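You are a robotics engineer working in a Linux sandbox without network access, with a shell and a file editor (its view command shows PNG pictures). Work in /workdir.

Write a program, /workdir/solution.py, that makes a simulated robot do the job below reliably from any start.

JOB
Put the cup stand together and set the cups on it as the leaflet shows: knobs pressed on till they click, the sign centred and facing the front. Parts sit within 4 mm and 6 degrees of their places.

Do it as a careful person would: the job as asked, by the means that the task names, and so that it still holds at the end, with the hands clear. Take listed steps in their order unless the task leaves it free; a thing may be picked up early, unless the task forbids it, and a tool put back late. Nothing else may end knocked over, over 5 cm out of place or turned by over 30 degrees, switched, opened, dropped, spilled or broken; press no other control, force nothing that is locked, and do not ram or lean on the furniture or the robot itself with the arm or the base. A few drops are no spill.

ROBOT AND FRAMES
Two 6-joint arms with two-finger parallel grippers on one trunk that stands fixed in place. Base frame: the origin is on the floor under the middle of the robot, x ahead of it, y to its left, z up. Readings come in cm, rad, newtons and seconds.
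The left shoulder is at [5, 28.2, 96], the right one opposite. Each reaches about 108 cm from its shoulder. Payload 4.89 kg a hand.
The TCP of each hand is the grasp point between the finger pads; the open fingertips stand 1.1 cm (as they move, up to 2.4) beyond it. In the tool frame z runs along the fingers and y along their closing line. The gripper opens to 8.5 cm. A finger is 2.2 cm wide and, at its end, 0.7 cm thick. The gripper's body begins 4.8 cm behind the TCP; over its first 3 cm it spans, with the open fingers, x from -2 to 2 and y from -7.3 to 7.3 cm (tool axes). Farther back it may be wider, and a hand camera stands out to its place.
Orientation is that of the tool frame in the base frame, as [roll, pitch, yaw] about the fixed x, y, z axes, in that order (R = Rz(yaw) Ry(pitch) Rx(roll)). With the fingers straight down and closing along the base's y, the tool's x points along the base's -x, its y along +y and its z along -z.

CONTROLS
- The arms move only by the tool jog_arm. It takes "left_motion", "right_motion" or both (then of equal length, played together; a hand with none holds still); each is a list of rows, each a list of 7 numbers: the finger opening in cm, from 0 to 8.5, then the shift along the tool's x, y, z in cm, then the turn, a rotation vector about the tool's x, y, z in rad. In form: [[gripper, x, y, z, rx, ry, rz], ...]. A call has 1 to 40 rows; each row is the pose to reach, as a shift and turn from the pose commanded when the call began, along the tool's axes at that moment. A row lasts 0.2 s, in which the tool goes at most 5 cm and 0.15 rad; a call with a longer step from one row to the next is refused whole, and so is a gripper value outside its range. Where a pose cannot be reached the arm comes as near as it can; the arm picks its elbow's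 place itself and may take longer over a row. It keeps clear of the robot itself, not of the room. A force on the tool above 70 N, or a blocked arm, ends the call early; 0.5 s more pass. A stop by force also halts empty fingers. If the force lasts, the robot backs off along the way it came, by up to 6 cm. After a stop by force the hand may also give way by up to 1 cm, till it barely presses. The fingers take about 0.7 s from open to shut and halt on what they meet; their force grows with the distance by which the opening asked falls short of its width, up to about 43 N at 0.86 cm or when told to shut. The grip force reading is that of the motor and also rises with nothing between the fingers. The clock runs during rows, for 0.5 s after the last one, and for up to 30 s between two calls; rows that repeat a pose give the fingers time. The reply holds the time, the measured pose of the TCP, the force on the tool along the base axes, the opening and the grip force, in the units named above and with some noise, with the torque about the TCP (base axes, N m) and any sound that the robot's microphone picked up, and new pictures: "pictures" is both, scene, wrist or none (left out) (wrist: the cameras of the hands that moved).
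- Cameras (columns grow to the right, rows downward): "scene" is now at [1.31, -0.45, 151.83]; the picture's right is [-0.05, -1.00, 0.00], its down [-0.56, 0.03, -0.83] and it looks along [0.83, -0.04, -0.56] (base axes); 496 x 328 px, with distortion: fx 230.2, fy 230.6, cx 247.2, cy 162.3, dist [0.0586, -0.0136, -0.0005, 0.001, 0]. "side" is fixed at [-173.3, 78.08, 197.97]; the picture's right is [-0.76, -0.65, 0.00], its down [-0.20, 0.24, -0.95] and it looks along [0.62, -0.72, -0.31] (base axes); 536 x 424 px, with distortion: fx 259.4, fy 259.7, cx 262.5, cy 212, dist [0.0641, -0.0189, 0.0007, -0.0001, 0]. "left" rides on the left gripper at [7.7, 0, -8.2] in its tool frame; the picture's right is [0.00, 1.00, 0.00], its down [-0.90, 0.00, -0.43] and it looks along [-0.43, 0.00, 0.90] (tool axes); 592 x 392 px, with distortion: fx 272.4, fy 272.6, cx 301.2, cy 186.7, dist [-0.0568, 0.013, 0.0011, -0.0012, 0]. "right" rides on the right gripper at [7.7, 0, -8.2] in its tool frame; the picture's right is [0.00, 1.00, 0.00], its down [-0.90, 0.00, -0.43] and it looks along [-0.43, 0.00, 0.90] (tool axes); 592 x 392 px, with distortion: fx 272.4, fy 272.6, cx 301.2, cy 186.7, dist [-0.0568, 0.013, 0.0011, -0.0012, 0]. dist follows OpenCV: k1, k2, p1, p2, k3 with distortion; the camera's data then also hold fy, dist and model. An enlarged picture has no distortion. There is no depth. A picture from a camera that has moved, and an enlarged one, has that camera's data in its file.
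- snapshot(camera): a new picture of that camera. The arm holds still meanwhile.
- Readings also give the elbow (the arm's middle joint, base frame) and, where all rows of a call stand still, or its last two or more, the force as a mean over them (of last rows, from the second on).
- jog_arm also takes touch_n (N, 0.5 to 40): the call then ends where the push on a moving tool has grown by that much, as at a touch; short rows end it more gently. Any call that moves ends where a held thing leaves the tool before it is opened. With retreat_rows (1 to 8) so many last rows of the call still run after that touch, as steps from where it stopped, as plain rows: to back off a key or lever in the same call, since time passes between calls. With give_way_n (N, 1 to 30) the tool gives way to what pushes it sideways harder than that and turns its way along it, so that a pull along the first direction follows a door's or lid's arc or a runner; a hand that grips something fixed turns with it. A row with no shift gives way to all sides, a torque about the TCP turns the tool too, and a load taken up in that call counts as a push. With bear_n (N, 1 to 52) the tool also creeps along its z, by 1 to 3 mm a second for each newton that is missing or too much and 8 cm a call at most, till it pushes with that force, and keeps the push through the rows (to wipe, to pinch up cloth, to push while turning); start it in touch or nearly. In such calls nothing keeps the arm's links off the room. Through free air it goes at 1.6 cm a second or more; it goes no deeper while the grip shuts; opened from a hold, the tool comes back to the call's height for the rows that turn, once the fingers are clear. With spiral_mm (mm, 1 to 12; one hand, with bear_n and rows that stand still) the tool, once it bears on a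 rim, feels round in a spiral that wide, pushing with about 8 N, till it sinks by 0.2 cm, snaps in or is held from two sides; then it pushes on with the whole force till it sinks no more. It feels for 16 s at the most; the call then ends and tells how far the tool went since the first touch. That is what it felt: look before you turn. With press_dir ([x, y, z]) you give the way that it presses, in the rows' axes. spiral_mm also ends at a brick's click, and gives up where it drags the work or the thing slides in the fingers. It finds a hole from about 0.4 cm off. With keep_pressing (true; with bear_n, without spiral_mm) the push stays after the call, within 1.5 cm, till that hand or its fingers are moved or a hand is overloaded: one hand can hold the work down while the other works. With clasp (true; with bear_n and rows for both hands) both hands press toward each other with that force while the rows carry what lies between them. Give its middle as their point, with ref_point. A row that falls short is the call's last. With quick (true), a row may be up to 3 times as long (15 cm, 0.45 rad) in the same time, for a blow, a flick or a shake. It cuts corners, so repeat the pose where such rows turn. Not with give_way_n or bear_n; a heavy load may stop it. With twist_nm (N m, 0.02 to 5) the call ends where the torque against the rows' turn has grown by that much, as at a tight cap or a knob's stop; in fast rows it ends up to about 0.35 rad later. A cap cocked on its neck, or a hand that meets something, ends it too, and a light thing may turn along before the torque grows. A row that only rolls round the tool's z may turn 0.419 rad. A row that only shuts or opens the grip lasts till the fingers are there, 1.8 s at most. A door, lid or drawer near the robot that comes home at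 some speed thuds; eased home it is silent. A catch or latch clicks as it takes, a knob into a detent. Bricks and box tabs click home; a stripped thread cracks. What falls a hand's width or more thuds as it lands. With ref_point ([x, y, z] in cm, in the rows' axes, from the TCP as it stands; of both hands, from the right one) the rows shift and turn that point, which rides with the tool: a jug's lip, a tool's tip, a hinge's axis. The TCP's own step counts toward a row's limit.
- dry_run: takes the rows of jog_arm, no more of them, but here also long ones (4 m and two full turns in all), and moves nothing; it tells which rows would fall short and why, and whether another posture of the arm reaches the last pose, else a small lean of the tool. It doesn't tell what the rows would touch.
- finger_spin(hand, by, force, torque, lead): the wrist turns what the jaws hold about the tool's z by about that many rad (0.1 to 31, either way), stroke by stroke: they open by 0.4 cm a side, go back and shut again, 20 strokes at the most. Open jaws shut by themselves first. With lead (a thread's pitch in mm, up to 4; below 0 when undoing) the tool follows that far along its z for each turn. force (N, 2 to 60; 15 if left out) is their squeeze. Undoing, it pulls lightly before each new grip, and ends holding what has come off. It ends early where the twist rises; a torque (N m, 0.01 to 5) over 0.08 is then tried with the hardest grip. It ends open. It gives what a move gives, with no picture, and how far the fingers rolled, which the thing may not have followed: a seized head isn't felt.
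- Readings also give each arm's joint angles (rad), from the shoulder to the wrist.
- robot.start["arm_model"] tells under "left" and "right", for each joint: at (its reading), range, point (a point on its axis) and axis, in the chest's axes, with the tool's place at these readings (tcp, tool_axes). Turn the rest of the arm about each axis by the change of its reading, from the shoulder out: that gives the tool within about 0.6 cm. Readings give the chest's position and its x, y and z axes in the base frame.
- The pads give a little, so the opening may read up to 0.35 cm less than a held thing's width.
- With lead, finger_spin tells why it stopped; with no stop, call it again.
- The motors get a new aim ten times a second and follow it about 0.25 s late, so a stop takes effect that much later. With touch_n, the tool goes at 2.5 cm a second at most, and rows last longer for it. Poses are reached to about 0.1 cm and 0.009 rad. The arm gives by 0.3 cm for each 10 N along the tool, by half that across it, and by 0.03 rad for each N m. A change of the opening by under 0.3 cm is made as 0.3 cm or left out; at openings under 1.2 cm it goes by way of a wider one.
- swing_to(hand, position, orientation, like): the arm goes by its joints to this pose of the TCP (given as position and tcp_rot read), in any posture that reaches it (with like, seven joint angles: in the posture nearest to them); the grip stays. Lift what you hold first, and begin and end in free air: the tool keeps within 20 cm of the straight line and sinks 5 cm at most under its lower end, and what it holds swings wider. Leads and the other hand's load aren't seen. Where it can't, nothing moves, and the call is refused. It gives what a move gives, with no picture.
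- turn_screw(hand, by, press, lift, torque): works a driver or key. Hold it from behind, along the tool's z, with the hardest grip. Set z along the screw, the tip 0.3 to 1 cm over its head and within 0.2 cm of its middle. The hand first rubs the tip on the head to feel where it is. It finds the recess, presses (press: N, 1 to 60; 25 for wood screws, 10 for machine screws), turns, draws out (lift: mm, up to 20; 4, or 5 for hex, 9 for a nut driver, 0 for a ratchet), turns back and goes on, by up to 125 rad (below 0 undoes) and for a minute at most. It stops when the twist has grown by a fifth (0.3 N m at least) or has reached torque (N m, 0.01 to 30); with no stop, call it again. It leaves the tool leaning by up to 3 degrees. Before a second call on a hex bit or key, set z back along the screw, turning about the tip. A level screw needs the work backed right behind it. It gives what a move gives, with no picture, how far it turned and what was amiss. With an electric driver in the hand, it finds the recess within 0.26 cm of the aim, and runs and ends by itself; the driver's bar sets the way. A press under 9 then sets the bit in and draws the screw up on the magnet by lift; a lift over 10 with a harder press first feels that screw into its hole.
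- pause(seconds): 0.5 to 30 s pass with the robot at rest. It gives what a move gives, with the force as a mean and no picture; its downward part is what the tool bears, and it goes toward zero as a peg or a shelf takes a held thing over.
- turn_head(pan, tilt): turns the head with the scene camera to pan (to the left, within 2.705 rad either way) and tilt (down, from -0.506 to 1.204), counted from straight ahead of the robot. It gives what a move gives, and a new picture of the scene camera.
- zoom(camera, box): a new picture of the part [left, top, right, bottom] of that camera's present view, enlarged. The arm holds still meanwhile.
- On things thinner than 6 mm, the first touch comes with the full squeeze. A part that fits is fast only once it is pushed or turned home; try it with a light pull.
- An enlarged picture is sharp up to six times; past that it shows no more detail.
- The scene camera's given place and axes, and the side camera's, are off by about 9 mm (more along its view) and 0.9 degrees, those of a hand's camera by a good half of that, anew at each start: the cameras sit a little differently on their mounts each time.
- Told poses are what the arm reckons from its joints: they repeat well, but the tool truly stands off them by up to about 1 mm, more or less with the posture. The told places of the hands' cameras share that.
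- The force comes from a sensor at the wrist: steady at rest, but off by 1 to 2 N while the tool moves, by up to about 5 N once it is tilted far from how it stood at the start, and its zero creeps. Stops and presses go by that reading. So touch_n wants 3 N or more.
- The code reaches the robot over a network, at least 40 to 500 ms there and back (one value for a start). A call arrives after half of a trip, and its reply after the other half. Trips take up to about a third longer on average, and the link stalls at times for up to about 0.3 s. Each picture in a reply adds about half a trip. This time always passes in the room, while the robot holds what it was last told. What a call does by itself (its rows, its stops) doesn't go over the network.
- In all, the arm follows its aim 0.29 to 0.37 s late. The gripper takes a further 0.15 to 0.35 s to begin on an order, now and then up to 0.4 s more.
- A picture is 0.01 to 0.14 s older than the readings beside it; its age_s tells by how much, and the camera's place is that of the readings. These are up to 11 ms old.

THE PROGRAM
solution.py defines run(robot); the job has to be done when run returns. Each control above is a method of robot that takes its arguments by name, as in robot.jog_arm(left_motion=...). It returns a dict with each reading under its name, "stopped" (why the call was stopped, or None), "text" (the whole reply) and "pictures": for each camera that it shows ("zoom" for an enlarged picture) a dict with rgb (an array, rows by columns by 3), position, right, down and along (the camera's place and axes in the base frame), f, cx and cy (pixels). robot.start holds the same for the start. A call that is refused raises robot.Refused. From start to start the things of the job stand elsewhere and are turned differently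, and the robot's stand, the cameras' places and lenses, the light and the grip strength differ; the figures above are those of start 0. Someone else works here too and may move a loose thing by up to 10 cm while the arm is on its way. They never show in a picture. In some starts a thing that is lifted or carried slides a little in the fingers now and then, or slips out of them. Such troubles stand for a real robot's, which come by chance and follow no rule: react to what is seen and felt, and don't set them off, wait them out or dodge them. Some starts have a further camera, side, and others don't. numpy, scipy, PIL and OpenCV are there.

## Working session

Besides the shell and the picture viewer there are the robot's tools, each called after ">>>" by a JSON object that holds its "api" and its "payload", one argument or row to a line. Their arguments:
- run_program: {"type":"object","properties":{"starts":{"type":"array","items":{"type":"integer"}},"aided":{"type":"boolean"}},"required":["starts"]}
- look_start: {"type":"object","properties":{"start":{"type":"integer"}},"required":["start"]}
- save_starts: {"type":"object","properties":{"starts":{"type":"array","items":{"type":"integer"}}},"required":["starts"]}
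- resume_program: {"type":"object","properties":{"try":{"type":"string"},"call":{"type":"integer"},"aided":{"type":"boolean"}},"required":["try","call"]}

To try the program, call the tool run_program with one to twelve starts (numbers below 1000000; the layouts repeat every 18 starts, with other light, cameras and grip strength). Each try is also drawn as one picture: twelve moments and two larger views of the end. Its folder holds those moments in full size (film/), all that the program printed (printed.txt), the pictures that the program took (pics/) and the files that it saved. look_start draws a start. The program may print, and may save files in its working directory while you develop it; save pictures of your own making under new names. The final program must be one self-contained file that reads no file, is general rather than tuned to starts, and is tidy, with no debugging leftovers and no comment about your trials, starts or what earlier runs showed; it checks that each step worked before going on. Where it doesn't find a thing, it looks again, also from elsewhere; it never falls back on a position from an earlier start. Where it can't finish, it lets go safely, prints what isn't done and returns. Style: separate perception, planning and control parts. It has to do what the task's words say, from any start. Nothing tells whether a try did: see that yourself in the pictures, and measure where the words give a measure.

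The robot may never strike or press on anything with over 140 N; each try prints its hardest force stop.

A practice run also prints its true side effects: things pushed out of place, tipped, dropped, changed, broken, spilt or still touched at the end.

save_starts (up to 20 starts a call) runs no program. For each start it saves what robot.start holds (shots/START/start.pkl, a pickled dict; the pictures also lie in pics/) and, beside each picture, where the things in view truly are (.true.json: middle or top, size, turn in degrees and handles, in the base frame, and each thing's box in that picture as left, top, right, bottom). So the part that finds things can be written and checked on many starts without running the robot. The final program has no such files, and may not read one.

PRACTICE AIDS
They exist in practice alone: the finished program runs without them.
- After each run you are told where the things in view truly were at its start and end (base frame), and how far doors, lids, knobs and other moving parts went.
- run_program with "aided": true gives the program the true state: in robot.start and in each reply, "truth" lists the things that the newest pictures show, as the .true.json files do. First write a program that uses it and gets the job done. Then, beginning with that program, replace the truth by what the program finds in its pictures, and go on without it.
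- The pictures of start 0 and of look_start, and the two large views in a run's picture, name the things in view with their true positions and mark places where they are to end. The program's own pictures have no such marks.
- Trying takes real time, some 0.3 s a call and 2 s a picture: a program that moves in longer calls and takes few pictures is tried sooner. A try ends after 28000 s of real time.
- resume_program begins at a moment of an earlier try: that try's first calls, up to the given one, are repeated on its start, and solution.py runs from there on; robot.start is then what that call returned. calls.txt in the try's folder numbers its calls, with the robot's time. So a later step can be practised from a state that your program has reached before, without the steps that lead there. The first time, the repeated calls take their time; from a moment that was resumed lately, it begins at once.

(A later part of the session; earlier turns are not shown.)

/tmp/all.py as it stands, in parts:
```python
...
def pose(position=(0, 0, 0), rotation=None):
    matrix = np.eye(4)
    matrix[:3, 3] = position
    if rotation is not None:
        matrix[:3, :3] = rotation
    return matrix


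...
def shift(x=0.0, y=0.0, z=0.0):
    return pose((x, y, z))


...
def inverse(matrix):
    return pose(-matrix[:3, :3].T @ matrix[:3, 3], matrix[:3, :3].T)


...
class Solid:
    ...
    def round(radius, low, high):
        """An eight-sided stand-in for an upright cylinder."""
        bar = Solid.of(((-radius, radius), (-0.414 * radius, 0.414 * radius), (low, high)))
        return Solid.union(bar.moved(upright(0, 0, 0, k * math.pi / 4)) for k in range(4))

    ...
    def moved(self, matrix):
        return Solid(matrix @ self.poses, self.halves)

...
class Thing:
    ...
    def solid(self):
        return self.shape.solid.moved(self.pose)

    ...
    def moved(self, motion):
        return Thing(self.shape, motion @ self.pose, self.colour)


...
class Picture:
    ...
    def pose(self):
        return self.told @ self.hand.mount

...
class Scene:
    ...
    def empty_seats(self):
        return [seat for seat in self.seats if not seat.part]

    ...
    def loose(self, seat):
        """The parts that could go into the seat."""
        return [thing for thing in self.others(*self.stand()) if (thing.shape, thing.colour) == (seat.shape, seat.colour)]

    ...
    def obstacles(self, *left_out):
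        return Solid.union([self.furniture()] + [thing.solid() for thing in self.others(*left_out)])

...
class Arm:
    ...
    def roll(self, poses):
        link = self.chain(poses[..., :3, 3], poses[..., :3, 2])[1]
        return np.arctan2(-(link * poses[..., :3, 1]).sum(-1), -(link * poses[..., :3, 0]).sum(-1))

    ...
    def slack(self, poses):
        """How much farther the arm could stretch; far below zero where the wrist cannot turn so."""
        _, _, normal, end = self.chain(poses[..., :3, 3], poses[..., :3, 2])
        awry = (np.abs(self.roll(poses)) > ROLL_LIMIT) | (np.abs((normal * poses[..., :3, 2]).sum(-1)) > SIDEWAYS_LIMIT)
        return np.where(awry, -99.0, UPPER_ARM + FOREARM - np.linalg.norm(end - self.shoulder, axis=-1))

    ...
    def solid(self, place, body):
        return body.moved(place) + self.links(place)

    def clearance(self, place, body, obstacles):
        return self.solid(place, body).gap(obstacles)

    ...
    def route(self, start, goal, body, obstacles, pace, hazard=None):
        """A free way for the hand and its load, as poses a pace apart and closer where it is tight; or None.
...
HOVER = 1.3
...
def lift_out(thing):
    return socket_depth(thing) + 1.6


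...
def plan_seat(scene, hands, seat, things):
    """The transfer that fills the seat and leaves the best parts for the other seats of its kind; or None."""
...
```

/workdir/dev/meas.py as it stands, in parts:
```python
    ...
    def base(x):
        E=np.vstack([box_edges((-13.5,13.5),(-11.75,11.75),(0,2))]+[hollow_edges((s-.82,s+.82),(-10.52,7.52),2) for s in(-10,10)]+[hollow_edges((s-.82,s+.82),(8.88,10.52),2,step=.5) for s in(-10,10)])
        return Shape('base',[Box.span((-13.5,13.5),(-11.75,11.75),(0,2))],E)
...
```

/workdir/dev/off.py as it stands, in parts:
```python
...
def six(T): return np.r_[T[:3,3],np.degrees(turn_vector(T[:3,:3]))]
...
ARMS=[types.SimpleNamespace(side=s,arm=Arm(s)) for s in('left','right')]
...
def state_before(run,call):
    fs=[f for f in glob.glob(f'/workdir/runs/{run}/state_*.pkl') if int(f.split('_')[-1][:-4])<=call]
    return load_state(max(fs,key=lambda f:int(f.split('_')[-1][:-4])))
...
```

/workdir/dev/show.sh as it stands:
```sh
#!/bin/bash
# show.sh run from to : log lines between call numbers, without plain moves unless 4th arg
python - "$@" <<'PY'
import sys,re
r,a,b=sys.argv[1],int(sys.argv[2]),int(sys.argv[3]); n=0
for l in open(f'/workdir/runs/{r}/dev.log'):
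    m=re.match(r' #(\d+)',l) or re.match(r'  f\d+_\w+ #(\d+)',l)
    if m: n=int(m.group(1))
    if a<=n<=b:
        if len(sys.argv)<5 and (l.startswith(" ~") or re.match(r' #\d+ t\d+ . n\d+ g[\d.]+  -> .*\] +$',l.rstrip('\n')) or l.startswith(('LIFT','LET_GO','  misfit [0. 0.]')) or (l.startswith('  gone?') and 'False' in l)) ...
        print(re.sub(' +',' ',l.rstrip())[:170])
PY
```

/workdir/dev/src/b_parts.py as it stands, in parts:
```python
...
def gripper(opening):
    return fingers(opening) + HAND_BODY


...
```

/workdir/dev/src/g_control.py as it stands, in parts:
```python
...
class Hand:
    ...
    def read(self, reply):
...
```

>>> {"api": "run_program", "payload": {
  "starts": [182,183,184,185,186,187,188,189,190,191,192,193]
}}

```text
start 182: the program ran to its end; ended at 1245 s after 555 calls; force stops 0; side effects: none; picture: runs/025_start182/film.png
truly, at the start (base frame, cm): cup stand base middle [87.3, -13.7, 74.0], turned -92.0 degrees; stepped side middle [90.2, -32.1, 80.6], turned -89.0 degrees; sign post middle [77.2, -32.3, 83.0], turned -89.0 degrees; stepped side middle [90.3, -37.7, 80.6], turned -89.0 degrees; sign post middle [77.3, -37.9, 83.0], turned -89.0 degrees; stand shelf middle [84.4, 6.0, 73.6], turned -178.0 degrees; green sipping cup middle [74.8, -45.5, 74.6], turned -180.0 degrees; green sipping cup middle [83.2, -54.5, 74.6], turned 10.0 degrees; stand shelf middle [80.5, 15.1, 73.6], turned -5.0 degrees; white sipping cup middle [84.2, -46.1, 74.6], turned 159.0 degrees; white sipping cup middle [99.5, -46.0, 74.6], turned 168.0 degrees; stand shelf middle [93.1, 29.6, 73.6], turned 176.0 degrees; red sipping cup middle [91.8, -45.5, 74.6], turned -180.0 degrees; red sipping cup middle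 [74.8, -53.5, 74.6], turned -180.0 degrees; cup sign middle [67.4, -44.5, 76.3], turned -94.0 degrees; black knob middle [62.7, -1.9, 74.0], turned -102.0 degrees
truly, at the end (base frame, cm): cup stand base middle [79.6, -13.7, 74.0], turned -85.0 degrees; stepped side middle [77.1, -3.9, 80.3], turned -85.0 degrees; sign post middle [88.3, -2.9, 82.9], turned 95.0 degrees; stepped side middle [79.0, -23.9, 80.3], turned -85.0 degrees; sign post middle [90.1, -22.8, 82.9], turned -85.0 degrees; stand shelf middle [78.1, -13.9, 81.3], turned -85.0 degrees; green sipping cup middle [72.4, -18.3, 79.6], turned -147.0 degrees; green sipping cup middle [71.7, -10.4, 79.6], turned 30.0 degrees; stand shelf middle [84.1, -13.3, 84.8], turned 95.0 degrees; white sipping cup middle [77.7, -9.8, 83.1], turned -168.0 degrees; white sipping cup middle [78.4, -17.9, 83.1], turned -171.0 degrees; stand shelf middle [72.1, -14.4, 77.8], turned 95.0 degrees; red sipping cup middle [83.7, -9.2, 86.6], turned -159.0 degrees; red sipping cup middle [84.5, -17.3, 86.6], turned -134.0 degrees; cup sign middle [89.2, -12.8, 92.9], turned -85.0 degrees; black knob middle [79.0, -23.9, 82.9], turned -107.0 degrees
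calls 555 real 1530 setbacks []

start 183: the program ran to its end; ended at 1727 s after 672 calls; force stops 0; side effects: none; picture: runs/025_start183/film.png
truly, at the start (base frame, cm): cup stand base middle [90.0, 3.7, 74.0], turned -89.0 degrees; stepped side middle [86.2, -16.9, 80.6], turned -93.0 degrees; sign post middle [73.2, -16.3, 83.0], turned -93.0 degrees; stepped side middle [85.9, -22.5, 80.6], turned -93.0 degrees; sign post middle [73.0, -21.9, 83.0], turned -93.0 degrees; stand shelf middle [80.0, 22.4, 73.6], turned -3.0 degrees; green sipping cup middle [72.6, -30.8, 74.6], turned 175.0 degrees; green sipping cup middle [84.9, -38.8, 74.6], turned 177.0 degrees; stand shelf middle [77.0, 32.2, 73.6], turned 5.0 degrees; white sipping cup middle [80.5, -31.1, 74.6], turned -92.0 degrees; white sipping cup middle [103.7, -38.1, 74.6], turned 158.0 degrees; stand shelf middle [83.8, 41.4, 73.6], turned -179.0 degrees; red sipping cup middle [95.0, -32.0, 74.6], turned -153.0 degrees; red sipping cup middle [76.6, -39.3, 74.6], turned 161.0 degrees; cup sign middle [64.8, -30.0, 76.3], turned -88.0 degrees; black knob middle [73.0, 1.7, 74.0], turned -79.0 degrees
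truly, at the end (base frame, cm): cup stand base middle [73.6, 2.2, 74.0], turned -88.0 degrees; stepped side middle [71.8, 12.1, 80.3], turned -88.0 degrees; sign post middle [82.9, 12.5, 82.9], turned -88.0 degrees; stepped side middle [72.5, -7.9, 80.3], turned -88.0 degrees; sign post middle [83.7, -7.4, 82.9], turned 92.0 degrees; stand shelf middle [78.1, 2.3, 84.8], turned -88.0 degrees; green sipping cup middle [66.0, 5.8, 79.6], turned -179.0 degrees; green sipping cup middle [66.2, -2.2, 79.6], turned -170.0 degrees; stand shelf middle [66.1, 1.9, 77.8], turned -88.0 degrees; white sipping cup middle [72.0, 6.2, 83.1], turned -91.0 degrees; white sipping cup middle [72.3, -1.9, 83.1], turned -156.0 degrees; stand shelf middle [72.2, 2.1, 81.3], turned 92.0 degrees; red sipping cup middle [78.2, -1.7, 86.6], turned -119.0 degrees; red sipping cup middle [77.9, 6.3, 86.6], turned 162.0 degrees; cup sign middle [83.3, 2.6, 92.9], turned -88.0 degrees; black knob middle [77.8, 12.3, 86.4], turned -4.0 degrees
calls 672 real 2315 setbacks ['#59 the fingers missed the knob']

start 184: the program ran to its end; ended at 1656 s after 648 calls; force stops 0; side effects: none; picture: runs/025_start184/film.png
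truly, at the start (base frame, cm): cup stand base middle [87.7, -2.8, 74.0], turned -82.0 degrees; stepped side middle [87.3, -22.4, 80.6], turned -90.0 degrees; sign post middle [74.3, -22.4, 83.0], turned -90.0 degrees; stepped side middle [87.3, -28.0, 80.6], turned -90.0 degrees; sign post middle [74.3, -28.0, 83.0], turned -90.0 degrees; stand shelf middle [78.4, 18.3, 73.6], turned 1.0 degrees; green sipping cup middle [74.5, -36.2, 74.6], turned 171.0 degrees; green sipping cup middle [82.3, -44.7, 74.6], turned 136.0 degrees; stand shelf middle [87.5, 30.3, 73.6], turned 11.0 degrees; white sipping cup middle [84.0, -35.5, 74.6], turned 179.0 degrees; white sipping cup middle [101.5, -42.6, 74.6], turned -164.0 degrees; stand shelf middle [75.3, 40.1, 73.6], turned 0.0 degrees; red sipping cup middle [92.8, -36.5, 74.6], turned -159.0 degrees; red sipping cup middle [73.8, -44.8, 74.6], turned -179.0 degrees; cup sign middle [66.3, -33.6, 76.3], turned -83.0 degrees; black knob middle [70.2, 8.1, 74.0], turned -72.0 degrees
truly, at the end (base frame, cm): cup stand base middle [75.1, -2.7, 74.0], turned -84.0 degrees; stepped side middle [72.6, 7.1, 80.3], turned -84.0 degrees; sign post middle [85.9, -11.5, 82.9], turned -84.0 degrees; stepped side middle [74.8, -12.8, 80.3], turned -84.0 degrees; sign post middle [83.7, 8.3, 82.9], turned 96.0 degrees; stand shelf middle [73.7, -2.8, 81.3], turned -84.0 degrees; green sipping cup middle [68.2, -7.5, 79.6], turned -171.0 degrees; green sipping cup middle [67.3, 0.5, 79.6], turned 154.0 degrees; stand shelf middle [79.7, -2.2, 84.8], turned -84.0 degrees; white sipping cup middle [73.4, 1.1, 83.1], turned -178.0 degrees; white sipping cup middle [74.2, -6.8, 83.1], turned -113.0 degrees; stand shelf middle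 [67.7, -3.6, 77.8], turned -84.0 degrees; red sipping cup middle [79.3, 1.7, 86.6], turned -153.0 degrees; red sipping cup middle [80.1, -6.3, 86.6], turned -166.0 degrees; cup sign middle [84.8, -1.8, 92.9], turned -84.0 degrees; black knob middle [74.8, -12.8, 82.9], turned -56.0 degrees
calls 648 real 2144 setbacks ['#390 stopped in row 14 (right hand): the force on the tool changed by as much as was asked; the comm']

start 185: the program ran to its end; ended at 1721 s after 687 calls; force stops 0; side effects: none; picture: runs/025_start185/film.png
truly, at the start (base frame, cm): cup stand base middle [94.4, -12.6, 74.0], turned -91.0 degrees; stepped side middle [91.8, -32.1, 80.6], turned -93.0 degrees; sign post middle [78.8, -31.5, 83.0], turned -93.0 degrees; stepped side middle [91.6, -37.7, 80.6], turned -93.0 degrees; sign post middle [78.6, -37.1, 83.0], turned -93.0 degrees; stand shelf middle [82.0, 6.9, 73.6], turned -180.0 degrees; green sipping cup middle [81.0, -46.2, 74.6], turned 179.0 degrees; green sipping cup middle [87.5, -55.1, 74.6], turned 174.0 degrees; stand shelf middle [82.7, 15.5, 73.6], turned -4.0 degrees; white sipping cup middle [87.9, -46.7, 74.6], turned -172.0 degrees; white sipping cup middle [98.5, -54.4, 74.6], turned -54.0 degrees; stand shelf middle [85.9, 27.6, 73.6], turned 13.0 degrees; red sipping cup middle [96.3, -47.0, 74.6], turned -179.0 degrees; red sipping cup middle [78.9, -53.5, 74.6], turned -170.0 degrees; cup sign middle [69.8, -44.7, 76.3], turned -95.0 degrees; black knob middle [72.6, 0.9, 74.0], turned -83.0 degrees
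truly, at the end (base frame, cm): cup stand base middle [78.9, -12.0, 74.0], turned -87.0 degrees; stepped side middle [77.0, -2.1, 80.3], turned -87.0 degrees; sign post middle [88.2, -1.6, 82.9], turned 93.0 degrees; stepped side middle [77.9, -22.1, 80.3], turned -87.0 degrees; sign post middle [89.1, -21.6, 82.9], turned 93.0 degrees; stand shelf middle [77.5, -12.1, 81.3], turned 92.0 degrees; green sipping cup middle [71.3, -8.5, 79.6], turned -155.0 degrees; green sipping cup middle [71.6, -16.4, 79.6], turned -175.0 degrees; stand shelf middle [83.5, -11.8, 84.8], turned 92.0 degrees; white sipping cup middle [77.4, -8.1, 83.1], turned -171.0 degrees; white sipping cup middle [77.8, -16.1, 83.1], turned -19.0 degrees; stand shelf middle [71.5, -12.4, 77.8], turned -88.0 degrees; red sipping cup middle [83.6, -15.9, 86.6], turned -147.0 degrees; red sipping cup middle [83.2, -7.9, 86.6], turned -107.0 degrees; cup sign middle [88.7, -11.7, 92.9], turned -87.0 degrees; black knob middle [77.0, -2.1, 82.9], turned -58.0 degrees
calls 687 real 2594 setbacks ['#92 the knob did not come up', '#124 stopped in row 9 (left hand): the held thing left the tool; the commanded pose is now the measu']

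start 186: the program ran to its end; ended at 1579 s after 626 calls; force stops 0; side effects: none; picture: runs/025_start186/film.png
truly, at the start (base frame, cm): cup stand base middle [87.4, -3.2, 74.0], turned -98.0 degrees; stepped side middle [87.3, -22.4, 80.6], turned -90.0 degrees; sign post middle [74.3, -22.4, 83.0], turned -90.0 degrees; stepped side middle [87.3, -28.0, 80.6], turned -90.0 degrees; sign post middle [74.3, -28.0, 83.0], turned -90.0 degrees; stand shelf middle [80.4, 17.6, 73.6], turned -3.0 degrees; green sipping cup middle [75.3, -36.1, 74.6], turned 171.0 degrees; green sipping cup middle [83.4, -44.1, 74.6], turned 173.0 degrees; stand shelf middle [80.7, 29.2, 73.6], turned 0.0 degrees; white sipping cup middle [82.6, -36.0, 74.6], turned -173.0 degrees; white sipping cup middle [102.3, -41.2, 74.6], turned 35.0 degrees; stand shelf middle [75.8, 39.3, 73.6], turned -6.0 degrees; red sipping cup middle [93.1, -35.6, 74.6], turned -178.0 degrees; red sipping cup middle [74.8, -46.6, 74.6], turned 177.0 degrees; cup sign middle [67.0, -33.9, 76.3], turned -93.0 degrees; black knob middle [70.3, 9.2, 74.0], turned -54.0 degrees
truly, at the end (base frame, cm): cup stand base middle [73.9, -3.2, 74.0], turned -90.0 degrees; stepped side middle [72.4, 6.8, 80.3], turned -90.0 degrees; sign post middle [83.6, 6.8, 82.9], turned 90.0 degrees; stepped side middle [72.3, -13.2, 80.3], turned -90.0 degrees; sign post middle [83.5, -13.3, 82.9], turned 90.0 degrees; stand shelf middle [72.3, -3.3, 81.3], turned -90.0 degrees; green sipping cup middle [66.3, -7.2, 79.6], turned 174.0 degrees; green sipping cup middle [66.4, 0.9, 79.6], turned -176.0 degrees; stand shelf middle [66.4, -3.2, 77.8], turned -91.0 degrees; white sipping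 cup middle [72.4, 0.8, 83.1], turned -147.0 degrees; white sipping cup middle [72.3, -7.1, 83.1], turned 78.0 degrees; stand shelf middle [78.4, -3.3, 84.8], turned -90.0 degrees; red sipping cup middle [78.3, -7.3, 86.6], turned 150.0 degrees; red sipping cup middle [78.4, 0.8, 86.6], turned -167.0 degrees; cup sign middle [83.5, -3.4, 92.9], turned -90.0 degrees; black knob middle [66.4, 6.8, 79.4], turned 64.0 degrees
calls 626 real 2149 setbacks ['#38 the knob is not where it was']

start 187: the program ran to its end; ended at 1842 s after 680 calls; force stops 0; side effects: none; picture: runs/025_start187/film.png
truly, at the start (base frame, cm): cup stand base middle [88.0, -6.5, 74.0], turned -91.0 degrees; stepped side middle [96.3, -27.2, 80.6], turned -96.0 degrees; sign post middle [83.4, -25.9, 83.0], turned -96.0 degrees; stepped side middle [95.8, -32.8, 80.6], turned -96.0 degrees; sign post middle [82.8, -31.5, 83.0], turned -96.0 degrees; stand shelf middle [84.8, 12.0, 73.6], turned 0.0 degrees; green sipping cup middle [81.2, -41.1, 74.6], turned -179.0 degrees; green sipping cup middle [87.9, -48.8, 74.6], turned 158.0 degrees; stand shelf middle [86.5, 21.5, 73.6], turned -176.0 degrees; white sipping cup middle [88.3, -40.5, 74.6], turned 180.0 degrees; white sipping cup middle [103.2, -48.8, 74.6], turned 17.0 degrees; stand shelf middle [79.4, 32.4, 73.6], turned 6.0 degrees; red sipping cup middle [103.1, -40.7, 74.6], turned 169.0 degrees; red sipping cup middle [79.9, -48.5, 74.6], turned 178.0 degrees; cup sign middle [72.0, -36.0, 76.3], turned -91.0 degrees; black knob middle [68.5, 7.2, 74.0], turned -109.0 degrees
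truly, at the end (base frame, cm): cup stand base middle [79.0, -7.7, 74.0], turned -88.0 degrees; stepped side middle [77.8, -17.7, 80.3], turned -88.0 degrees; sign post middle [89.0, -17.4, 82.9], turned -88.0 degrees; stepped side middle [77.2, 2.2, 80.3], turned -88.0 degrees; sign post middle [88.3, 2.6, 82.9], turned 92.0 degrees; stand shelf middle [77.5, -7.7, 81.3], turned -88.0 degrees; green sipping cup middle [71.6, -11.9, 79.6], turned -160.0 degrees; green sipping cup middle [71.3, -3.9, 79.6], turned 174.0 degrees; stand shelf middle [71.5, -8.0, 77.8], turned 91.0 degrees; white sipping cup middle [77.3, -3.8, 83.1], turned 155.0 degrees; white sipping cup middle [77.6, -11.8, 83.1], turned 33.0 degrees; stand shelf middle [83.5, -7.6, 84.8], turned -88.0 degrees; red sipping cup middle [83.5, -11.6, 86.6], turned 169.0 degrees; red sipping cup middle [83.3, -3.7, 86.6], turned -122.0 degrees; cup sign middle [88.7, -7.5, 92.9], turned -88.0 degrees; black knob middle [71.8, -17.9, 79.4], turned -161.0 degrees
calls 680 real 2349 setbacks []

start 188: the program ran to its end; ended at 1779 s after 618 calls; force stops 0; side effects: none; picture: runs/025_start188/film.png
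truly, at the start (base frame, cm): cup stand base middle [86.9, -1.3, 74.0], turned -88.0 degrees; stepped side middle [86.5, -20.8, 80.6], turned -89.0 degrees; sign post middle [73.5, -21.0, 83.0], turned -89.0 degrees; stepped side middle [86.6, -26.4, 80.6], turned -89.0 degrees; sign post middle [73.6, -26.6, 83.0], turned -89.0 degrees; stand shelf middle [79.8, 17.5, 73.6], turned 1.0 degrees; green sipping cup middle [75.5, -34.6, 74.6], turned 161.0 degrees; green sipping cup middle [82.4, -44.0, 74.6], turned -161.0 degrees; stand shelf middle [79.8, 25.7, 73.6], turned 0.0 degrees; white sipping cup middle [84.7, -37.0, 74.6], turned -180.0 degrees; white sipping cup middle [98.3, -44.8, 74.6], turned 126.0 degrees; stand shelf middle [78.1, 36.0, 73.6], turned -180.0 degrees; red sipping cup middle [95.7, -36.5, 74.6], turned -176.0 degrees; red sipping cup middle [74.8, -45.7, 74.6], turned 174.0 degrees; cup sign middle [65.4, -33.1, 76.3], turned -82.0 degrees; black knob middle [71.1, 6.7, 74.0], turned -119.0 degrees
truly, at the end (base frame, cm): cup stand base middle [74.8, -2.7, 74.0], turned -86.0 degrees; stepped side middle [72.6, 7.1, 80.3], turned -86.0 degrees; sign post middle [85.3, -12.0, 82.9], turned -86.0 degrees; stepped side middle [74.1, -12.8, 80.3], turned -86.0 degrees; sign post middle [83.8, 7.9, 82.9], turned 94.0 degrees; stand shelf middle [79.4, -2.4, 84.8], turned 94.0 degrees; green sipping cup middle [67.1, 0.7, 79.6], turned 166.0 degrees; green sipping cup middle [67.7, -7.3, 79.6], turned -141.0 degrees; stand shelf middle [67.5, -3.3, 77.8], turned -86.0 degrees; white sipping cup middle [73.2, 1.1, 83.1], turned 156.0 degrees; white sipping cup middle [73.7, -6.8, 83.1], turned 145.0 degrees; stand shelf middle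 [73.4, -2.9, 81.3], turned 94.0 degrees; red sipping cup middle [79.6, -6.4, 86.6], turned -147.0 degrees; red sipping cup middle [79.0, 1.6, 86.6], turned -167.0 degrees; cup sign middle [84.5, -2.1, 92.9], turned -86.0 degrees; black knob middle [72.6, 7.1, 82.9], turned -63.0 degrees
calls 618 real 2337 setbacks ['#220 the shelf is not where it was']

start 189: the program ran to its end; ended at 1771 s after 634 calls; force stops 0; side effects: none; picture: runs/025_start189/film.png
truly, at the start (base frame, cm): cup stand base middle [87.9, -2.0, 74.0], turned -5.0 degrees; stepped side middle [86.8, -23.0, 80.6], turned -92.0 degrees; sign post middle [73.8, -22.6, 83.0], turned -92.0 degrees; stepped side middle [86.6, -28.6, 80.6], turned -92.0 degrees; sign post middle [73.6, -28.2, 83.0], turned -92.0 degrees; stand shelf middle [86.3, 17.8, 73.6], turned 180.0 degrees; green sipping cup middle [70.8, -36.8, 74.6], turned -178.0 degrees; green sipping cup middle [83.1, -42.4, 74.6], turned -168.0 degrees; stand shelf middle [80.5, 26.0, 73.6], turned 4.0 degrees; white sipping cup middle [83.3, -35.5, 74.6], turned 180.0 degrees; white sipping cup middle [100.1, -44.8, 74.6], turned -160.0 degrees; stand shelf middle [76.8, 38.6, 73.6], turned 9.0 degrees; red sipping cup middle [93.9, -37.6, 74.6], turned 178.0 degrees; red sipping cup middle [72.5, -46.6, 74.6], turned 179.0 degrees; cup sign middle [63.8, -33.6, 76.3], turned -93.0 degrees; black knob middle [63.6, 14.7, 74.0], turned -47.0 degrees
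truly, at the end (base frame, cm): cup stand base middle [74.9, -5.1, 74.0], turned 2.0 degrees; stepped side middle [65.0, -7.0, 80.3], turned 2.0 degrees; sign post middle [64.6, 4.2, 82.9], turned -178.0 degrees; stepped side middle [85.0, -6.2, 80.3], turned 2.0 degrees; sign post middle [84.5, 4.9, 82.9], turned -178.0 degrees; stand shelf middle [75.2, -12.6, 77.8], turned -178.0 degrees; green sipping cup middle [79.2, -12.5, 79.6], turned -83.0 degrees; green sipping cup middle [71.2, -12.8, 79.6], turned -66.0 degrees; stand shelf middle [74.9, -6.7, 81.3], turned 2.0 degrees; white sipping cup middle [70.9, -6.8, 83.1], turned -31.0 degrees; white sipping cup middle [78.9, -6.4, 83.1], turned -68.0 degrees; stand shelf middle [74.8, -0.6, 84.8], turned 2.0 degrees; red sipping cup middle [78.7, -0.5, 86.6], turned -84.0 degrees; red sipping cup middle [70.9, -0.7, 86.6], turned -64.0 degrees; cup sign middle [74.5, 4.6, 92.9], turned 2.0 degrees; black knob middle [84.8, -0.2, 86.4], turned -66.0 degrees
calls 634 real 2254 setbacks ['#193 the shelf is not where it was']

start 190: the program ran to its end; ended at 1545 s after 636 calls; force stops 0; side effects: none; picture: runs/025_start190/film.png
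truly, at the start (base frame, cm): cup stand base middle [90.5, -7.8, 74.0], turned -98.0 degrees; stepped side middle [92.3, -27.4, 80.6], turned -90.0 degrees; sign post middle [79.3, -27.4, 83.0], turned -90.0 degrees; stepped side middle [92.3, -33.0, 80.6], turned -90.0 degrees; sign post middle [79.3, -33.0, 83.0], turned -90.0 degrees; stand shelf middle [84.4, 12.4, 73.6], turned 3.0 degrees; green sipping cup middle [77.6, -39.9, 74.6], turned -171.0 degrees; green sipping cup middle [89.0, -50.6, 74.6], turned 158.0 degrees; stand shelf middle [85.2, 23.2, 73.6], turned -1.0 degrees; white sipping cup middle [87.9, -41.5, 74.6], turned -171.0 degrees; white sipping cup middle [106.4, -44.0, 74.6], turned 172.0 degrees; stand shelf middle [80.9, 31.5, 73.6], turned 5.0 degrees; red sipping cup middle [97.3, -42.1, 74.6], turned 160.0 degrees; red sipping cup middle [81.6, -51.1, 74.6], turned -176.0 degrees; cup sign middle [69.4, -37.2, 76.3], turned -85.0 degrees; black knob middle [68.7, -5.4, 74.0], turned -121.0 degrees
truly, at the end (base frame, cm): cup stand base middle [78.3, -7.7, 74.0], turned -90.0 degrees; stepped side middle [77.0, 2.3, 80.3], turned -90.0 degrees; sign post middle [88.1, 2.3, 82.9], turned 90.0 degrees; stepped side middle [76.8, -17.7, 80.3], turned -90.0 degrees; sign post middle [87.9, -17.7, 82.9], turned 90.0 degrees; stand shelf middle [76.9, -7.6, 81.3], turned -91.0 degrees; green sipping cup middle [70.8, -11.7, 79.6], turned -111.0 degrees; green sipping cup middle [70.9, -3.5, 79.6], turned 171.0 degrees; stand shelf middle [82.9, -7.7, 84.8], turned -91.0 degrees; white sipping cup middle [77.0, -3.7, 83.1], turned -169.0 degrees; white sipping cup middle [76.9, -11.6, 83.1], turned 173.0 degrees; stand shelf middle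 [70.9, -7.6, 77.8], turned -91.0 degrees; red sipping cup middle [82.9, -11.7, 86.6], turned -175.0 degrees; red sipping cup middle [82.9, -3.7, 86.6], turned -163.0 degrees; cup sign middle [88.0, -7.9, 92.9], turned -90.0 degrees; black knob middle [82.8, -17.7, 86.4], turned -113.0 degrees
calls 636 real 2081 setbacks []

start 191: the program ran to its end; ended at 1477 s after 607 calls; force stops 0; side effects: none; picture: runs/025_start191/film.png
truly, at the start (base frame, cm): cup stand base middle [83.4, -1.7, 74.0], turned -94.0 degrees; stepped side middle [85.8, -21.4, 80.6], turned -89.0 degrees; sign post middle [72.8, -21.6, 83.0], turned -89.0 degrees; stepped side middle [85.9, -27.0, 80.6], turned -89.0 degrees; sign post middle [72.9, -27.2, 83.0], turned -89.0 degrees; stand shelf middle [79.3, 18.1, 73.6], turned -1.0 degrees; green sipping cup middle [73.6, -34.4, 74.6], turned -169.0 degrees; green sipping cup middle [83.6, -43.5, 74.6], turned -74.0 degrees; stand shelf middle [77.5, 26.1, 73.6], turned 3.0 degrees; white sipping cup middle [81.1, -35.0, 74.6], turned -172.0 degrees; white sipping cup middle [101.3, -32.9, 74.6], turned -157.0 degrees; stand shelf middle [87.0, 38.8, 73.6], turned -8.0 degrees; red sipping cup middle [92.8, -35.8, 74.6], turned 151.0 degrees; red sipping cup middle [73.6, -44.4, 74.6], turned 50.0 degrees; cup sign middle [65.0, -35.2, 76.3], turned -95.0 degrees; black knob middle [64.2, 11.0, 74.0], turned -95.0 degrees
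truly, at the end (base frame, cm): cup stand base middle [77.6, -1.7, 74.0], turned -93.0 degrees; stepped side middle [76.7, 8.4, 80.3], turned -93.0 degrees; sign post middle [87.9, 7.8, 82.9], turned -93.0 degrees; stepped side middle [75.5, -11.5, 80.3], turned -93.0 degrees; sign post middle [86.7, -12.2, 82.9], turned 87.0 degrees; stand shelf middle [70.1, -1.2, 77.8], turned -93.0 degrees; green sipping cup middle [69.9, -5.2, 79.6], turned -130.0 degrees; green sipping cup middle [70.3, 2.8, 79.6], turned -63.0 degrees; stand shelf middle [82.2, -1.9, 84.8], turned -93.0 degrees; white sipping cup middle [76.4, 2.5, 83.1], turned -176.0 degrees; white sipping cup middle [75.9, -5.5, 83.1], turned -147.0 degrees; stand shelf middle [76.1, -1.6, 81.3], turned -94.0 degrees; red sipping cup middle [81.9, -5.8, 86.6], turned 150.0 degrees; red sipping cup middle [82.3, 2.1, 86.6], turned 62.0 degrees; cup sign middle [87.3, -2.2, 92.9], turned -94.0 degrees; black knob middle [76.7, 8.4, 82.9], turned -114.0 degrees
calls 607 real 1957 setbacks []

start 192: the program ran to its end; ended at 1257 s after 529 calls; force stops 0; side effects: stand post1 is still touched; picture: runs/025_start192/film.png
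truly, at the start (base frame, cm): cup stand base middle [86.0, -12.8, 74.0], turned -84.0 degrees; stepped side middle [87.3, -32.4, 80.6], turned -90.0 degrees; sign post middle [74.3, -32.4, 83.0], turned -90.0 degrees; stepped side middle [87.3, -38.0, 80.6], turned -90.0 degrees; sign post middle [74.3, -38.0, 83.0], turned -90.0 degrees; stand shelf middle [79.8, 7.0, 73.6], turned 0.0 degrees; green sipping cup middle [74.3, -44.9, 74.6], turned 174.0 degrees; green sipping cup middle [84.6, -55.9, 74.6], turned -172.0 degrees; stand shelf middle [78.3, 15.9, 73.6], turned -2.0 degrees; white sipping cup middle [83.1, -47.9, 74.6], turned -179.0 degrees; white sipping cup middle [96.6, -55.5, 74.6], turned -154.0 degrees; stand shelf middle [82.2, 28.4, 73.6], turned 1.0 degrees; red sipping cup middle [97.6, -45.8, 74.6], turned -175.0 degrees; red sipping cup middle [75.8, -54.0, 74.6], turned -180.0 degrees; cup sign middle [66.3, -43.0, 76.3], turned -97.0 degrees; black knob middle [66.9, -0.9, 74.0], turned 31.0 degrees
truly, at the end (base frame, cm): cup stand base middle [81.4, -12.6, 74.0], turned -88.0 degrees; stepped side middle [79.6, -2.6, 80.3], turned -88.0 degrees; sign post middle [74.3, -32.5, 83.0], turned -90.0 degrees; stepped side middle [80.3, -22.7, 80.3], turned -88.0 degrees; sign post middle [74.3, -38.1, 86.6], turned -90.0 degrees; stand shelf middle [80.0, -12.6, 81.3], turned 92.0 degrees; green sipping cup middle [74.3, -44.9, 74.6], turned 174.0 degrees; green sipping cup middle [84.6, -55.9, 74.6], turned -172.0 degrees; stand shelf middle [86.0, -12.5, 84.8], turned 92.0 degrees; white sipping cup middle [83.1, -47.9, 74.6], turned -179.0 degrees; white sipping cup middle [96.6, -55.5, 74.6], turned -154.0 degrees; stand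 shelf middle [74.0, -12.9, 77.8], turned -88.0 degrees; red sipping cup middle [97.6, -45.8, 74.6], turned -175.0 degrees; red sipping cup middle [75.8, -54.0, 74.6], turned -180.0 degrees; cup sign middle [66.3, -43.0, 76.3], turned -97.0 degrees; black knob middle [86.3, -22.4, 86.4], turned 29.0 degrees
 many setbacks")
                                                             ^^^^^^^^^^^^^^^^^^^^^^^^^^^^^^^^^^^^^^^
RuntimeError: too many setbacks

calls 529 real 1545 setbacks ['#302 there is no free way', '#340 there is no free way', '#377 there is no free way', '#414 there is no free way', '#452 there is no free way', '#492 there is no free way', '#529 there is no free way']

start 193: the program ran to its end; ended at 1589 s after 642 calls; force stops 0; side effects: none; picture: runs/025_start193/film.png
truly, at the start (base frame, cm): cup stand base middle [89.9, -0.3, 74.0], turned -4.0 degrees; stepped side middle [92.3, -22.1, 80.6], turned -89.0 degrees; sign post middle [79.3, -22.2, 83.0], turned -89.0 degrees; stepped side middle [92.3, -27.7, 80.6], turned -89.0 degrees; sign post middle [79.3, -27.8, 83.0], turned -89.0 degrees; stand shelf middle [86.4, 20.8, 73.6], turned -2.0 degrees; green sipping cup middle [80.3, -35.8, 74.6], turned -156.0 degrees; green sipping cup middle [88.9, -43.5, 74.6], turned -111.0 degrees; stand shelf middle [80.7, 28.7, 73.6], turned 0.0 degrees; white sipping cup middle [89.5, -36.1, 74.6], turned -177.0 degrees; white sipping cup middle [108.7, -38.7, 74.6], turned 157.0 degrees; stand shelf middle [81.2, 39.9, 73.6], turned -4.0 degrees; red sipping cup middle [97.0, -36.4, 74.6], turned -157.0 degrees; red sipping cup middle [78.6, -46.2, 74.6], turned 172.0 degrees; cup sign middle [70.9, -35.8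, 76.3], turned -93.0 degrees; black knob middle [72.5, 15.0, 74.0], turned -77.0 degrees
truly, at the end (base frame, cm): cup stand base middle [80.0, -1.7, 74.0], turned -4.0 degrees; stepped side middle [89.9, -3.9, 80.3], turned -4.0 degrees; sign post middle [90.7, 7.2, 82.9], turned 176.0 degrees; stepped side middle [69.9, -2.5, 80.3], turned -4.0 degrees; sign post middle [70.7, 8.7, 82.9], turned 176.0 degrees; stand shelf middle [79.9, -3.2, 81.3], turned -4.0 degrees; green sipping cup middle [83.5, -9.5, 79.6], turned -69.0 degrees; green sipping cup middle [75.4, -9.0, 79.6], turned -15.0 degrees; stand shelf middle [80.3, 2.7, 84.8], turned -4.0 degrees; white sipping cup middle [75.9, -2.9, 83.1], turned -42.0 degrees; white sipping cup middle [83.9, -3.4, 83.1], turned -100.0 degrees; stand shelf middle [79.4, -9.2, 77.8], turned -4.0 degrees; red sipping cup middle [84.3, 2.4, 86.6], turned -99.0 degrees; red sipping cup middle [76.4, 3.0, 86.6], turned -85.0 degrees; cup sign middle [80.7, 8.0, 93.0], turned -4.0 degrees; black knob middle [90.3, 2.1, 86.4], turned -101.0 degrees
calls 642 real 2082 setbacks ['#195 stopped in row 7 (left hand): the held thing left the tool; the commanded pose is now the measu']
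```

```bash
cd /workdir; dev/show.sh 025_start192 290 345 | cut -c1-170 | grep -v "_cup\|_knob\|_shelf"; echo ======; dev/show.sh 025_start183 52 78 all | cut -c1-150 | grep -v "_cup\|_shelf\|gone" | head -24; echo ======; dev/show.sh 025_start185 86 95 all | cut -c1-190; echo =====; dev/show.sh 025_start184 383 410 | cut -c1-190
```

```text
INSERT knob [10. -7.5 5.4]
 #293 t780 r n31 g0.0 {'touch_n': 5.0} -> [ 74.35 -22.92 81.76] op 1.72 F [-0.9, 0.1, -0.4] T [-0.04, -0.15, 0.01] stopped in row 18 (right hand): TOUCH
 #294 t782 r n5 g0.0 {'bear_n': 12} -> [ 74.3 -22.9 81.01] op 1.72 F [-3.2, -0.7, 10.5] T [0.01, -0.11, 0.01] {'heard': 'snap'}
 SEATED knob right True 2 [ 0.02 -0.04 -0.07] toolx [ 0.01 -1. 0. ]
FILL post [-10. 9.7 0.4]
BRING post right cost 4.6 grip [ 0. 0.18 18.07] tilt 0.30 post [-10. 9.7 0.4]
TAKE post right cost 4.6 grip [ 0. 0.18 18.07] tilt 0.30
 f053_post #298 sup 1.00/1.00 n 85 d [-0.01 0.04 0. 0. 0. 0.07] OK
 #300 t796 r n6 g3.3 {'touch_n': 5.0} -> [ 74.5 -38.09 91.65] op 3.24 F [-0.6, 0.0, 0.0] T [0.0, -0.11, 0.02]
SETBACK there is no free way
LAY_DOWN
PUT_DOWN [ 74.27 -38.04 73.52]
 #305 t810 r n2 g0.0 {'touch_n': 12.5} -> [ 74.5 -37.98 94.9 ] op 1.6 F [-0.1, -0.1, -0.6] T [0.01, -0.03, 0.0]
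 f054_heldpost #306 sup 1.00/1.00 n 49 d [ 0.06 0.02 0.06 -0.15 -0.04 -0.04] OK
 peck #312-320 at [0.07 0.09 3.32] h 0.05 end [0.03 0.06 0.05] F [-0.4 -0.3 0.2] Ty -0.03 T
LAY_DOWN
LOOK_AGAIN
 f055_base #332 sup 0.90/0.80 n 2387 d [-0.03 -0.01 0. 0. 0. -0.02] OK
 f056_rack #332 sup 0.84/0.67 n 631 d [-0.03 0.02 0. 0. 0. 0.31] OK
 f057_signholder #332 sup 0.62/0.55 n 415 d [ 0.07 -0.04 0. 0. 0. 0.17] OK
SEARCH
 face 0.308284729719162
 f064_sign #334 sup 1.00/1.00 n 110 d [-0.09 0.04 0. 0. 0. -0.14] OK
 things 23 missing [] empty 9
FILL post [-10. 9.7 0.4]
BRING post right cost 4.6 grip [ 0. 0.18 18.07] tilt 0.30 post [-10. 9.7 0.4]
TAKE post right cost 4.6 grip [ 0. 0.18 18.07] tilt 0.30
 f065_post #336 sup 1.00/1.00 n 82 d [ 0.02 0.02 0. 0. 0. -0.28] OK
 #338 t872 r n6 g3.3 {'touch_n': 5.0} -> [ 74.47 -38.07 91.63] op 3.31 F [-0.7, -0.2, -0.3] T [0.03, -0.12, 0.02]
SETBACK there is no free way
LAY_DOWN
PUT_DOWN [ 74.32 -38.1 73.52]
 #343 t886 r n2 g0.0 {'touch_n': 12.5} -> [ 74.47 -38.06 94.88] op 1.6 F [-0.4, -0.1, -0.8] T [0.02, -0.06, 0.01]
 f066_heldpost #344 sup 1.00/1.00 n 49 d [-0.02 -0.01 0. 0.03 -0.07 0.01] OK
======
 f004_knob #52 sup 1.00/1.00 n 24 d [0.05 0.01 0. 0. 0. 0.79] OK
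SET_ASIDE knob right cost 0.1 grip [0. 0. 2.64] tilt 0.00
TAKE knob right cost 0.1 grip [0. 0. 2.64] tilt 0.00
 #53 t171 l n11 g3.5 -> [ 50.1 42. 113.97] op 3.52 F [0.6, 0.9, -0.9] T [-0.16, 0.02, -0.03]
 #54 t174 r n11 g3.5 -> [58.65 -9.39 92.87] op 3.48 F [-0.1, -0.6, -0.2] T [0.08, -0.01, 0.0]
 #55 t185 r n6 g3.5 {'touch_n': 12.5} -> [64.01 9.93 80.17] op 3.48 F [-0.2, -0.3, 0.2] T [0.05, -0.04, -0.01]
 f005_knob #56 sup 1.00/1.00 n 24 d [ 0.01 -0. 0. 0. 0. 0.52] OK
 #57 t186 r n3 g3.5 -> [63.94 10.03 78.68] op 3.48 F [-0.3, -0.5, 0.3] T [0.07, -0.04, 0.01]
 #58 t189 r n7 g3.5 {'touch_n': 5.0} -> [63.98 10.03 75.67] op 3.48 F [-0.3, -0.4, 0.6] T [0.06, -0.05, 0.0]
 #59 t190 r n1 g0.0 -> [63.98 10.03 75.67] op 0.0 F [-0.4, 0.0, 0.8] T [0.01, -0.06, 0.02]
SETBACK the fingers missed the knob
LAY_DOWN
 #60 t192 r n1 g3.5 -> [63.98 10.03 75.67] op 3.48 F [-0.5, 0.0, 0.7] T [0.01, -0.07, 0.01]
 #61 t194 r n6 g3.5 -> [63.98 9.96 80.16] op 3.48 F [-0.4, -0.6, -0.6] T [0.08, -0.07, 0.0]
LAY_DOWN
LOOK_AGAIN
 #62 t198 r n18 g3.5 -> [ 50.1 -42.07 113.88] op 3.48 F [0.6, 0.3, -0.2] T [-0.03, 0.1, -0.04]
 #63 t200 l n4 g3.5 -> [ 58. 36.98 114.1 ] op 3.52 F [0.0, 1.2, -0.6] T [-0.19, -0.06, -0.04]
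 #65 t203 l n10 g3.5 -> [ 62.13 8.97 114.04] op 3.52 F [0.1, 1.2, -1.1] T [-0.19, -0.04, -0.01]
 #67 t206 l n12 g3.5 -> [ 49.9 41.99 114.05] op 3.52 F [0.4, 0.5, -0.9] T [-0.08, -0.04, 0.01]
 #68 t208 r n4 g3.5 -> [ 58.04 -47.07 113.99] op 3.48 F [-0.7, 0.2, -0.1] T [-0.04, -0.1, -0.03]
 #70 t211 r n10 g3.5 -> [ 62.11 -18.98 114.07] op 3.48 F [-0.1, -0.7, -0.1] T [0.09, -0.01, 0.01]
 f006_base #71 sup 0.96/0.87 n 886 d [ 0.03 -0. 0. 0. 0. 0.13] OK
 f007_rack #71 sup 0.84/0.78 n 1657 d [-0. -0.04 0. 0. 0. 0.01] OK
======
 f010_knob #86 sup 0.99/0.98 n 24 d [ 0.02 0.02 0. 0. 0. -1.01] OK
SET_ASIDE knob left cost 0.6 grip [0. 0. 2.64] tilt 0.00
TAKE knob left cost 0.6 grip [0. 0. 2.64] tilt 0.00
 #87 t277 l n19 g3.5 -> [ 76.88 -10.34 80.11] op 3.47 F [-0.4, -0.4, -1.0] T [0.03, -0.01, -0.01]
 f011_knob #88 sup 0.99/0.99 n 24 d [-0.11 0.03 0. 0. 0. -1.04] OK
 #89 t279 l n3 g3.5 -> [ 76.78 -10.19 78.74] op 3.47 F [-0.3, -1.1, -0.2] T [0.15, -0.01, -0.01]
 #90 t281 l n7 g3.5 {'touch_n': 5.0} -> [ 76.78 -10.31 75.73] op 3.47 F [-0.4, -0.3, 0.5] T [0.04, -0.04, -0.01]
 #91 t282 l n1 g0.0 -> [ 76.75 -10.32 75.73] op 1.76 F [0.1, -0.9, -0.1] T [0.1, 0.03, -0.02]
LIFT
 #92 t284 l n7 g0.0 -> [ 76.75 -10.3 78.73] op 1.44 F [0.8, -0.1, -1.1] T [-0.02, 0.11, -0.05]
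SETBACK the knob did not come up
 #93 t285 l n1 g0.0 -> [ 76.75 -10.3 78.74] op 1.44 F [0.6, -0.3, -1.1] T [0.0, 0.08, -0.05]
LAY_DOWN
 #94 t287 l n4 g0.0 -> [75.19 -7.19 78.77] op 1.44 F [0.4, -0.5, -0.4] T [0.06, 0.08, -0.03]
 #95 t290 l n14 g0.0 {'touch_n': 5.0} -> [75.17 -7.19 75.35] op 1.44 F [-0.4, -0.5, 0.2] T [0.07, 0.0, -0.01] stopped in row 14 (left hand): TOUCH
=====
 f072_post #384 sup 0.96/0.95 n 78 d [-0.05 -0.01 0. 0. 0. -0.77] OK
 #386 t1050 r n6 g3.3 {'touch_n': 5.0} -> [ 74.18 -22.41 90.63] op 3.33 F [-0.5, -0.2, 0.7] T [0.02, -0.03, 0.03]
 #390 t1066 r n14 g0.0 {'touch_n': 12.5} -> [ 85.85 -11.57 94.45] op 1.6 F [-0.4, -0.5, 1.0] T [0.06, -0.06, 0.04] stopped in row 14 (right hand): TOUCH
SETBACK stopped in row 14 (right hand): the force on the tool changed by as much as was asked; the commanded pose now lies on the row's line, as far along as the tool got
LAY_DOWN
PUT_DOWN [ 74.23 -22.42 73.49]
 #394 t1080 r n7 g0.0 {'touch_n': 12.5} -> [ 74.29 -22.38 93.91] op 1.6 F [0.1, -0.5, 0.0] T [0.11, -0.1, 0.01]
 f073_heldpost #395 sup 0.94/0.80 n 58 d [-0.08 0.06 0.1 0.1 2.22 -0.02] OK
 peck #399-402 at [ 0.03 -0. 3.23] h 2.27 end [ 0.06 -0.05 2.27] F [-0.5 -0.6 4.9] Ty -0.11
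 peck #406-407 at [ 0.27 -0.05 4.4 ] h 4.26 end [ 0.3 -0.06 4.26] F [-0.4 -0.8 0.3] Ty -0.09 T
```

```bash
cd /workdir && cat > /tmp/k12.py <<'E'
exec(open('/workdir/dev/off.py').read())
sc,h=state_before('025_start192',295)
seat=sc.empty_seats()[0]; print(seat.name,seat.pose[:3,3],six(sc.base.pose))
t=plan_seat(sc,ARMS,seat,sc.loose(seat)); a=t.hand.arm
print(t.hand.side,t.cost,six(t.start),six(t.goal),six(t.grip.pose))
body=gripper(t.grip.width)+t.thing.shape.solid.moved(inverse(t.grip.pose))
s,g=shift(z=lift_out(t.thing))@t.start@t.grip.pose,shift(z=seat.depth+HOVER)@t.goal@t.grip.pose
ob=sc.obstacles(t.thing); print(a.slack(np.array([s,g])),a.roll(np.array([s,g])),a.clearance(s,body,ob),a.clearance(g,body,ob))
for hz in (sc.hazard,None):
    r=a.route(s,g,body,ob,2,hz); print(r and np.array(r)[::4,:3,3].round().tolist())
E
python /tmp/k12.py
```

```text
knob [10.  -7.5  5.4] [ 81.57 -12.46  73.02   0.     0.   -87.37]
right 3.1152529953593775 [ 65.65 -16.66  73.02   0.     0.    13.97] [ 74.53 -22.79  78.42   0.     0.     2.63] [  0.     0.     2.64   0.   180.     0.  ]
[27.85 20.69] [ 0.05 -0.04] 2.828233231418956 1.3000000000000056
[[66.0, -17.0, 81.0], [67.0, -18.0, 86.0], [74.0, -22.0, 86.0], [75.0, -23.0, 83.0]]
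[[66.0, -17.0, 80.0], [67.0, -18.0, 85.0], [74.0, -22.0, 85.0]]
```

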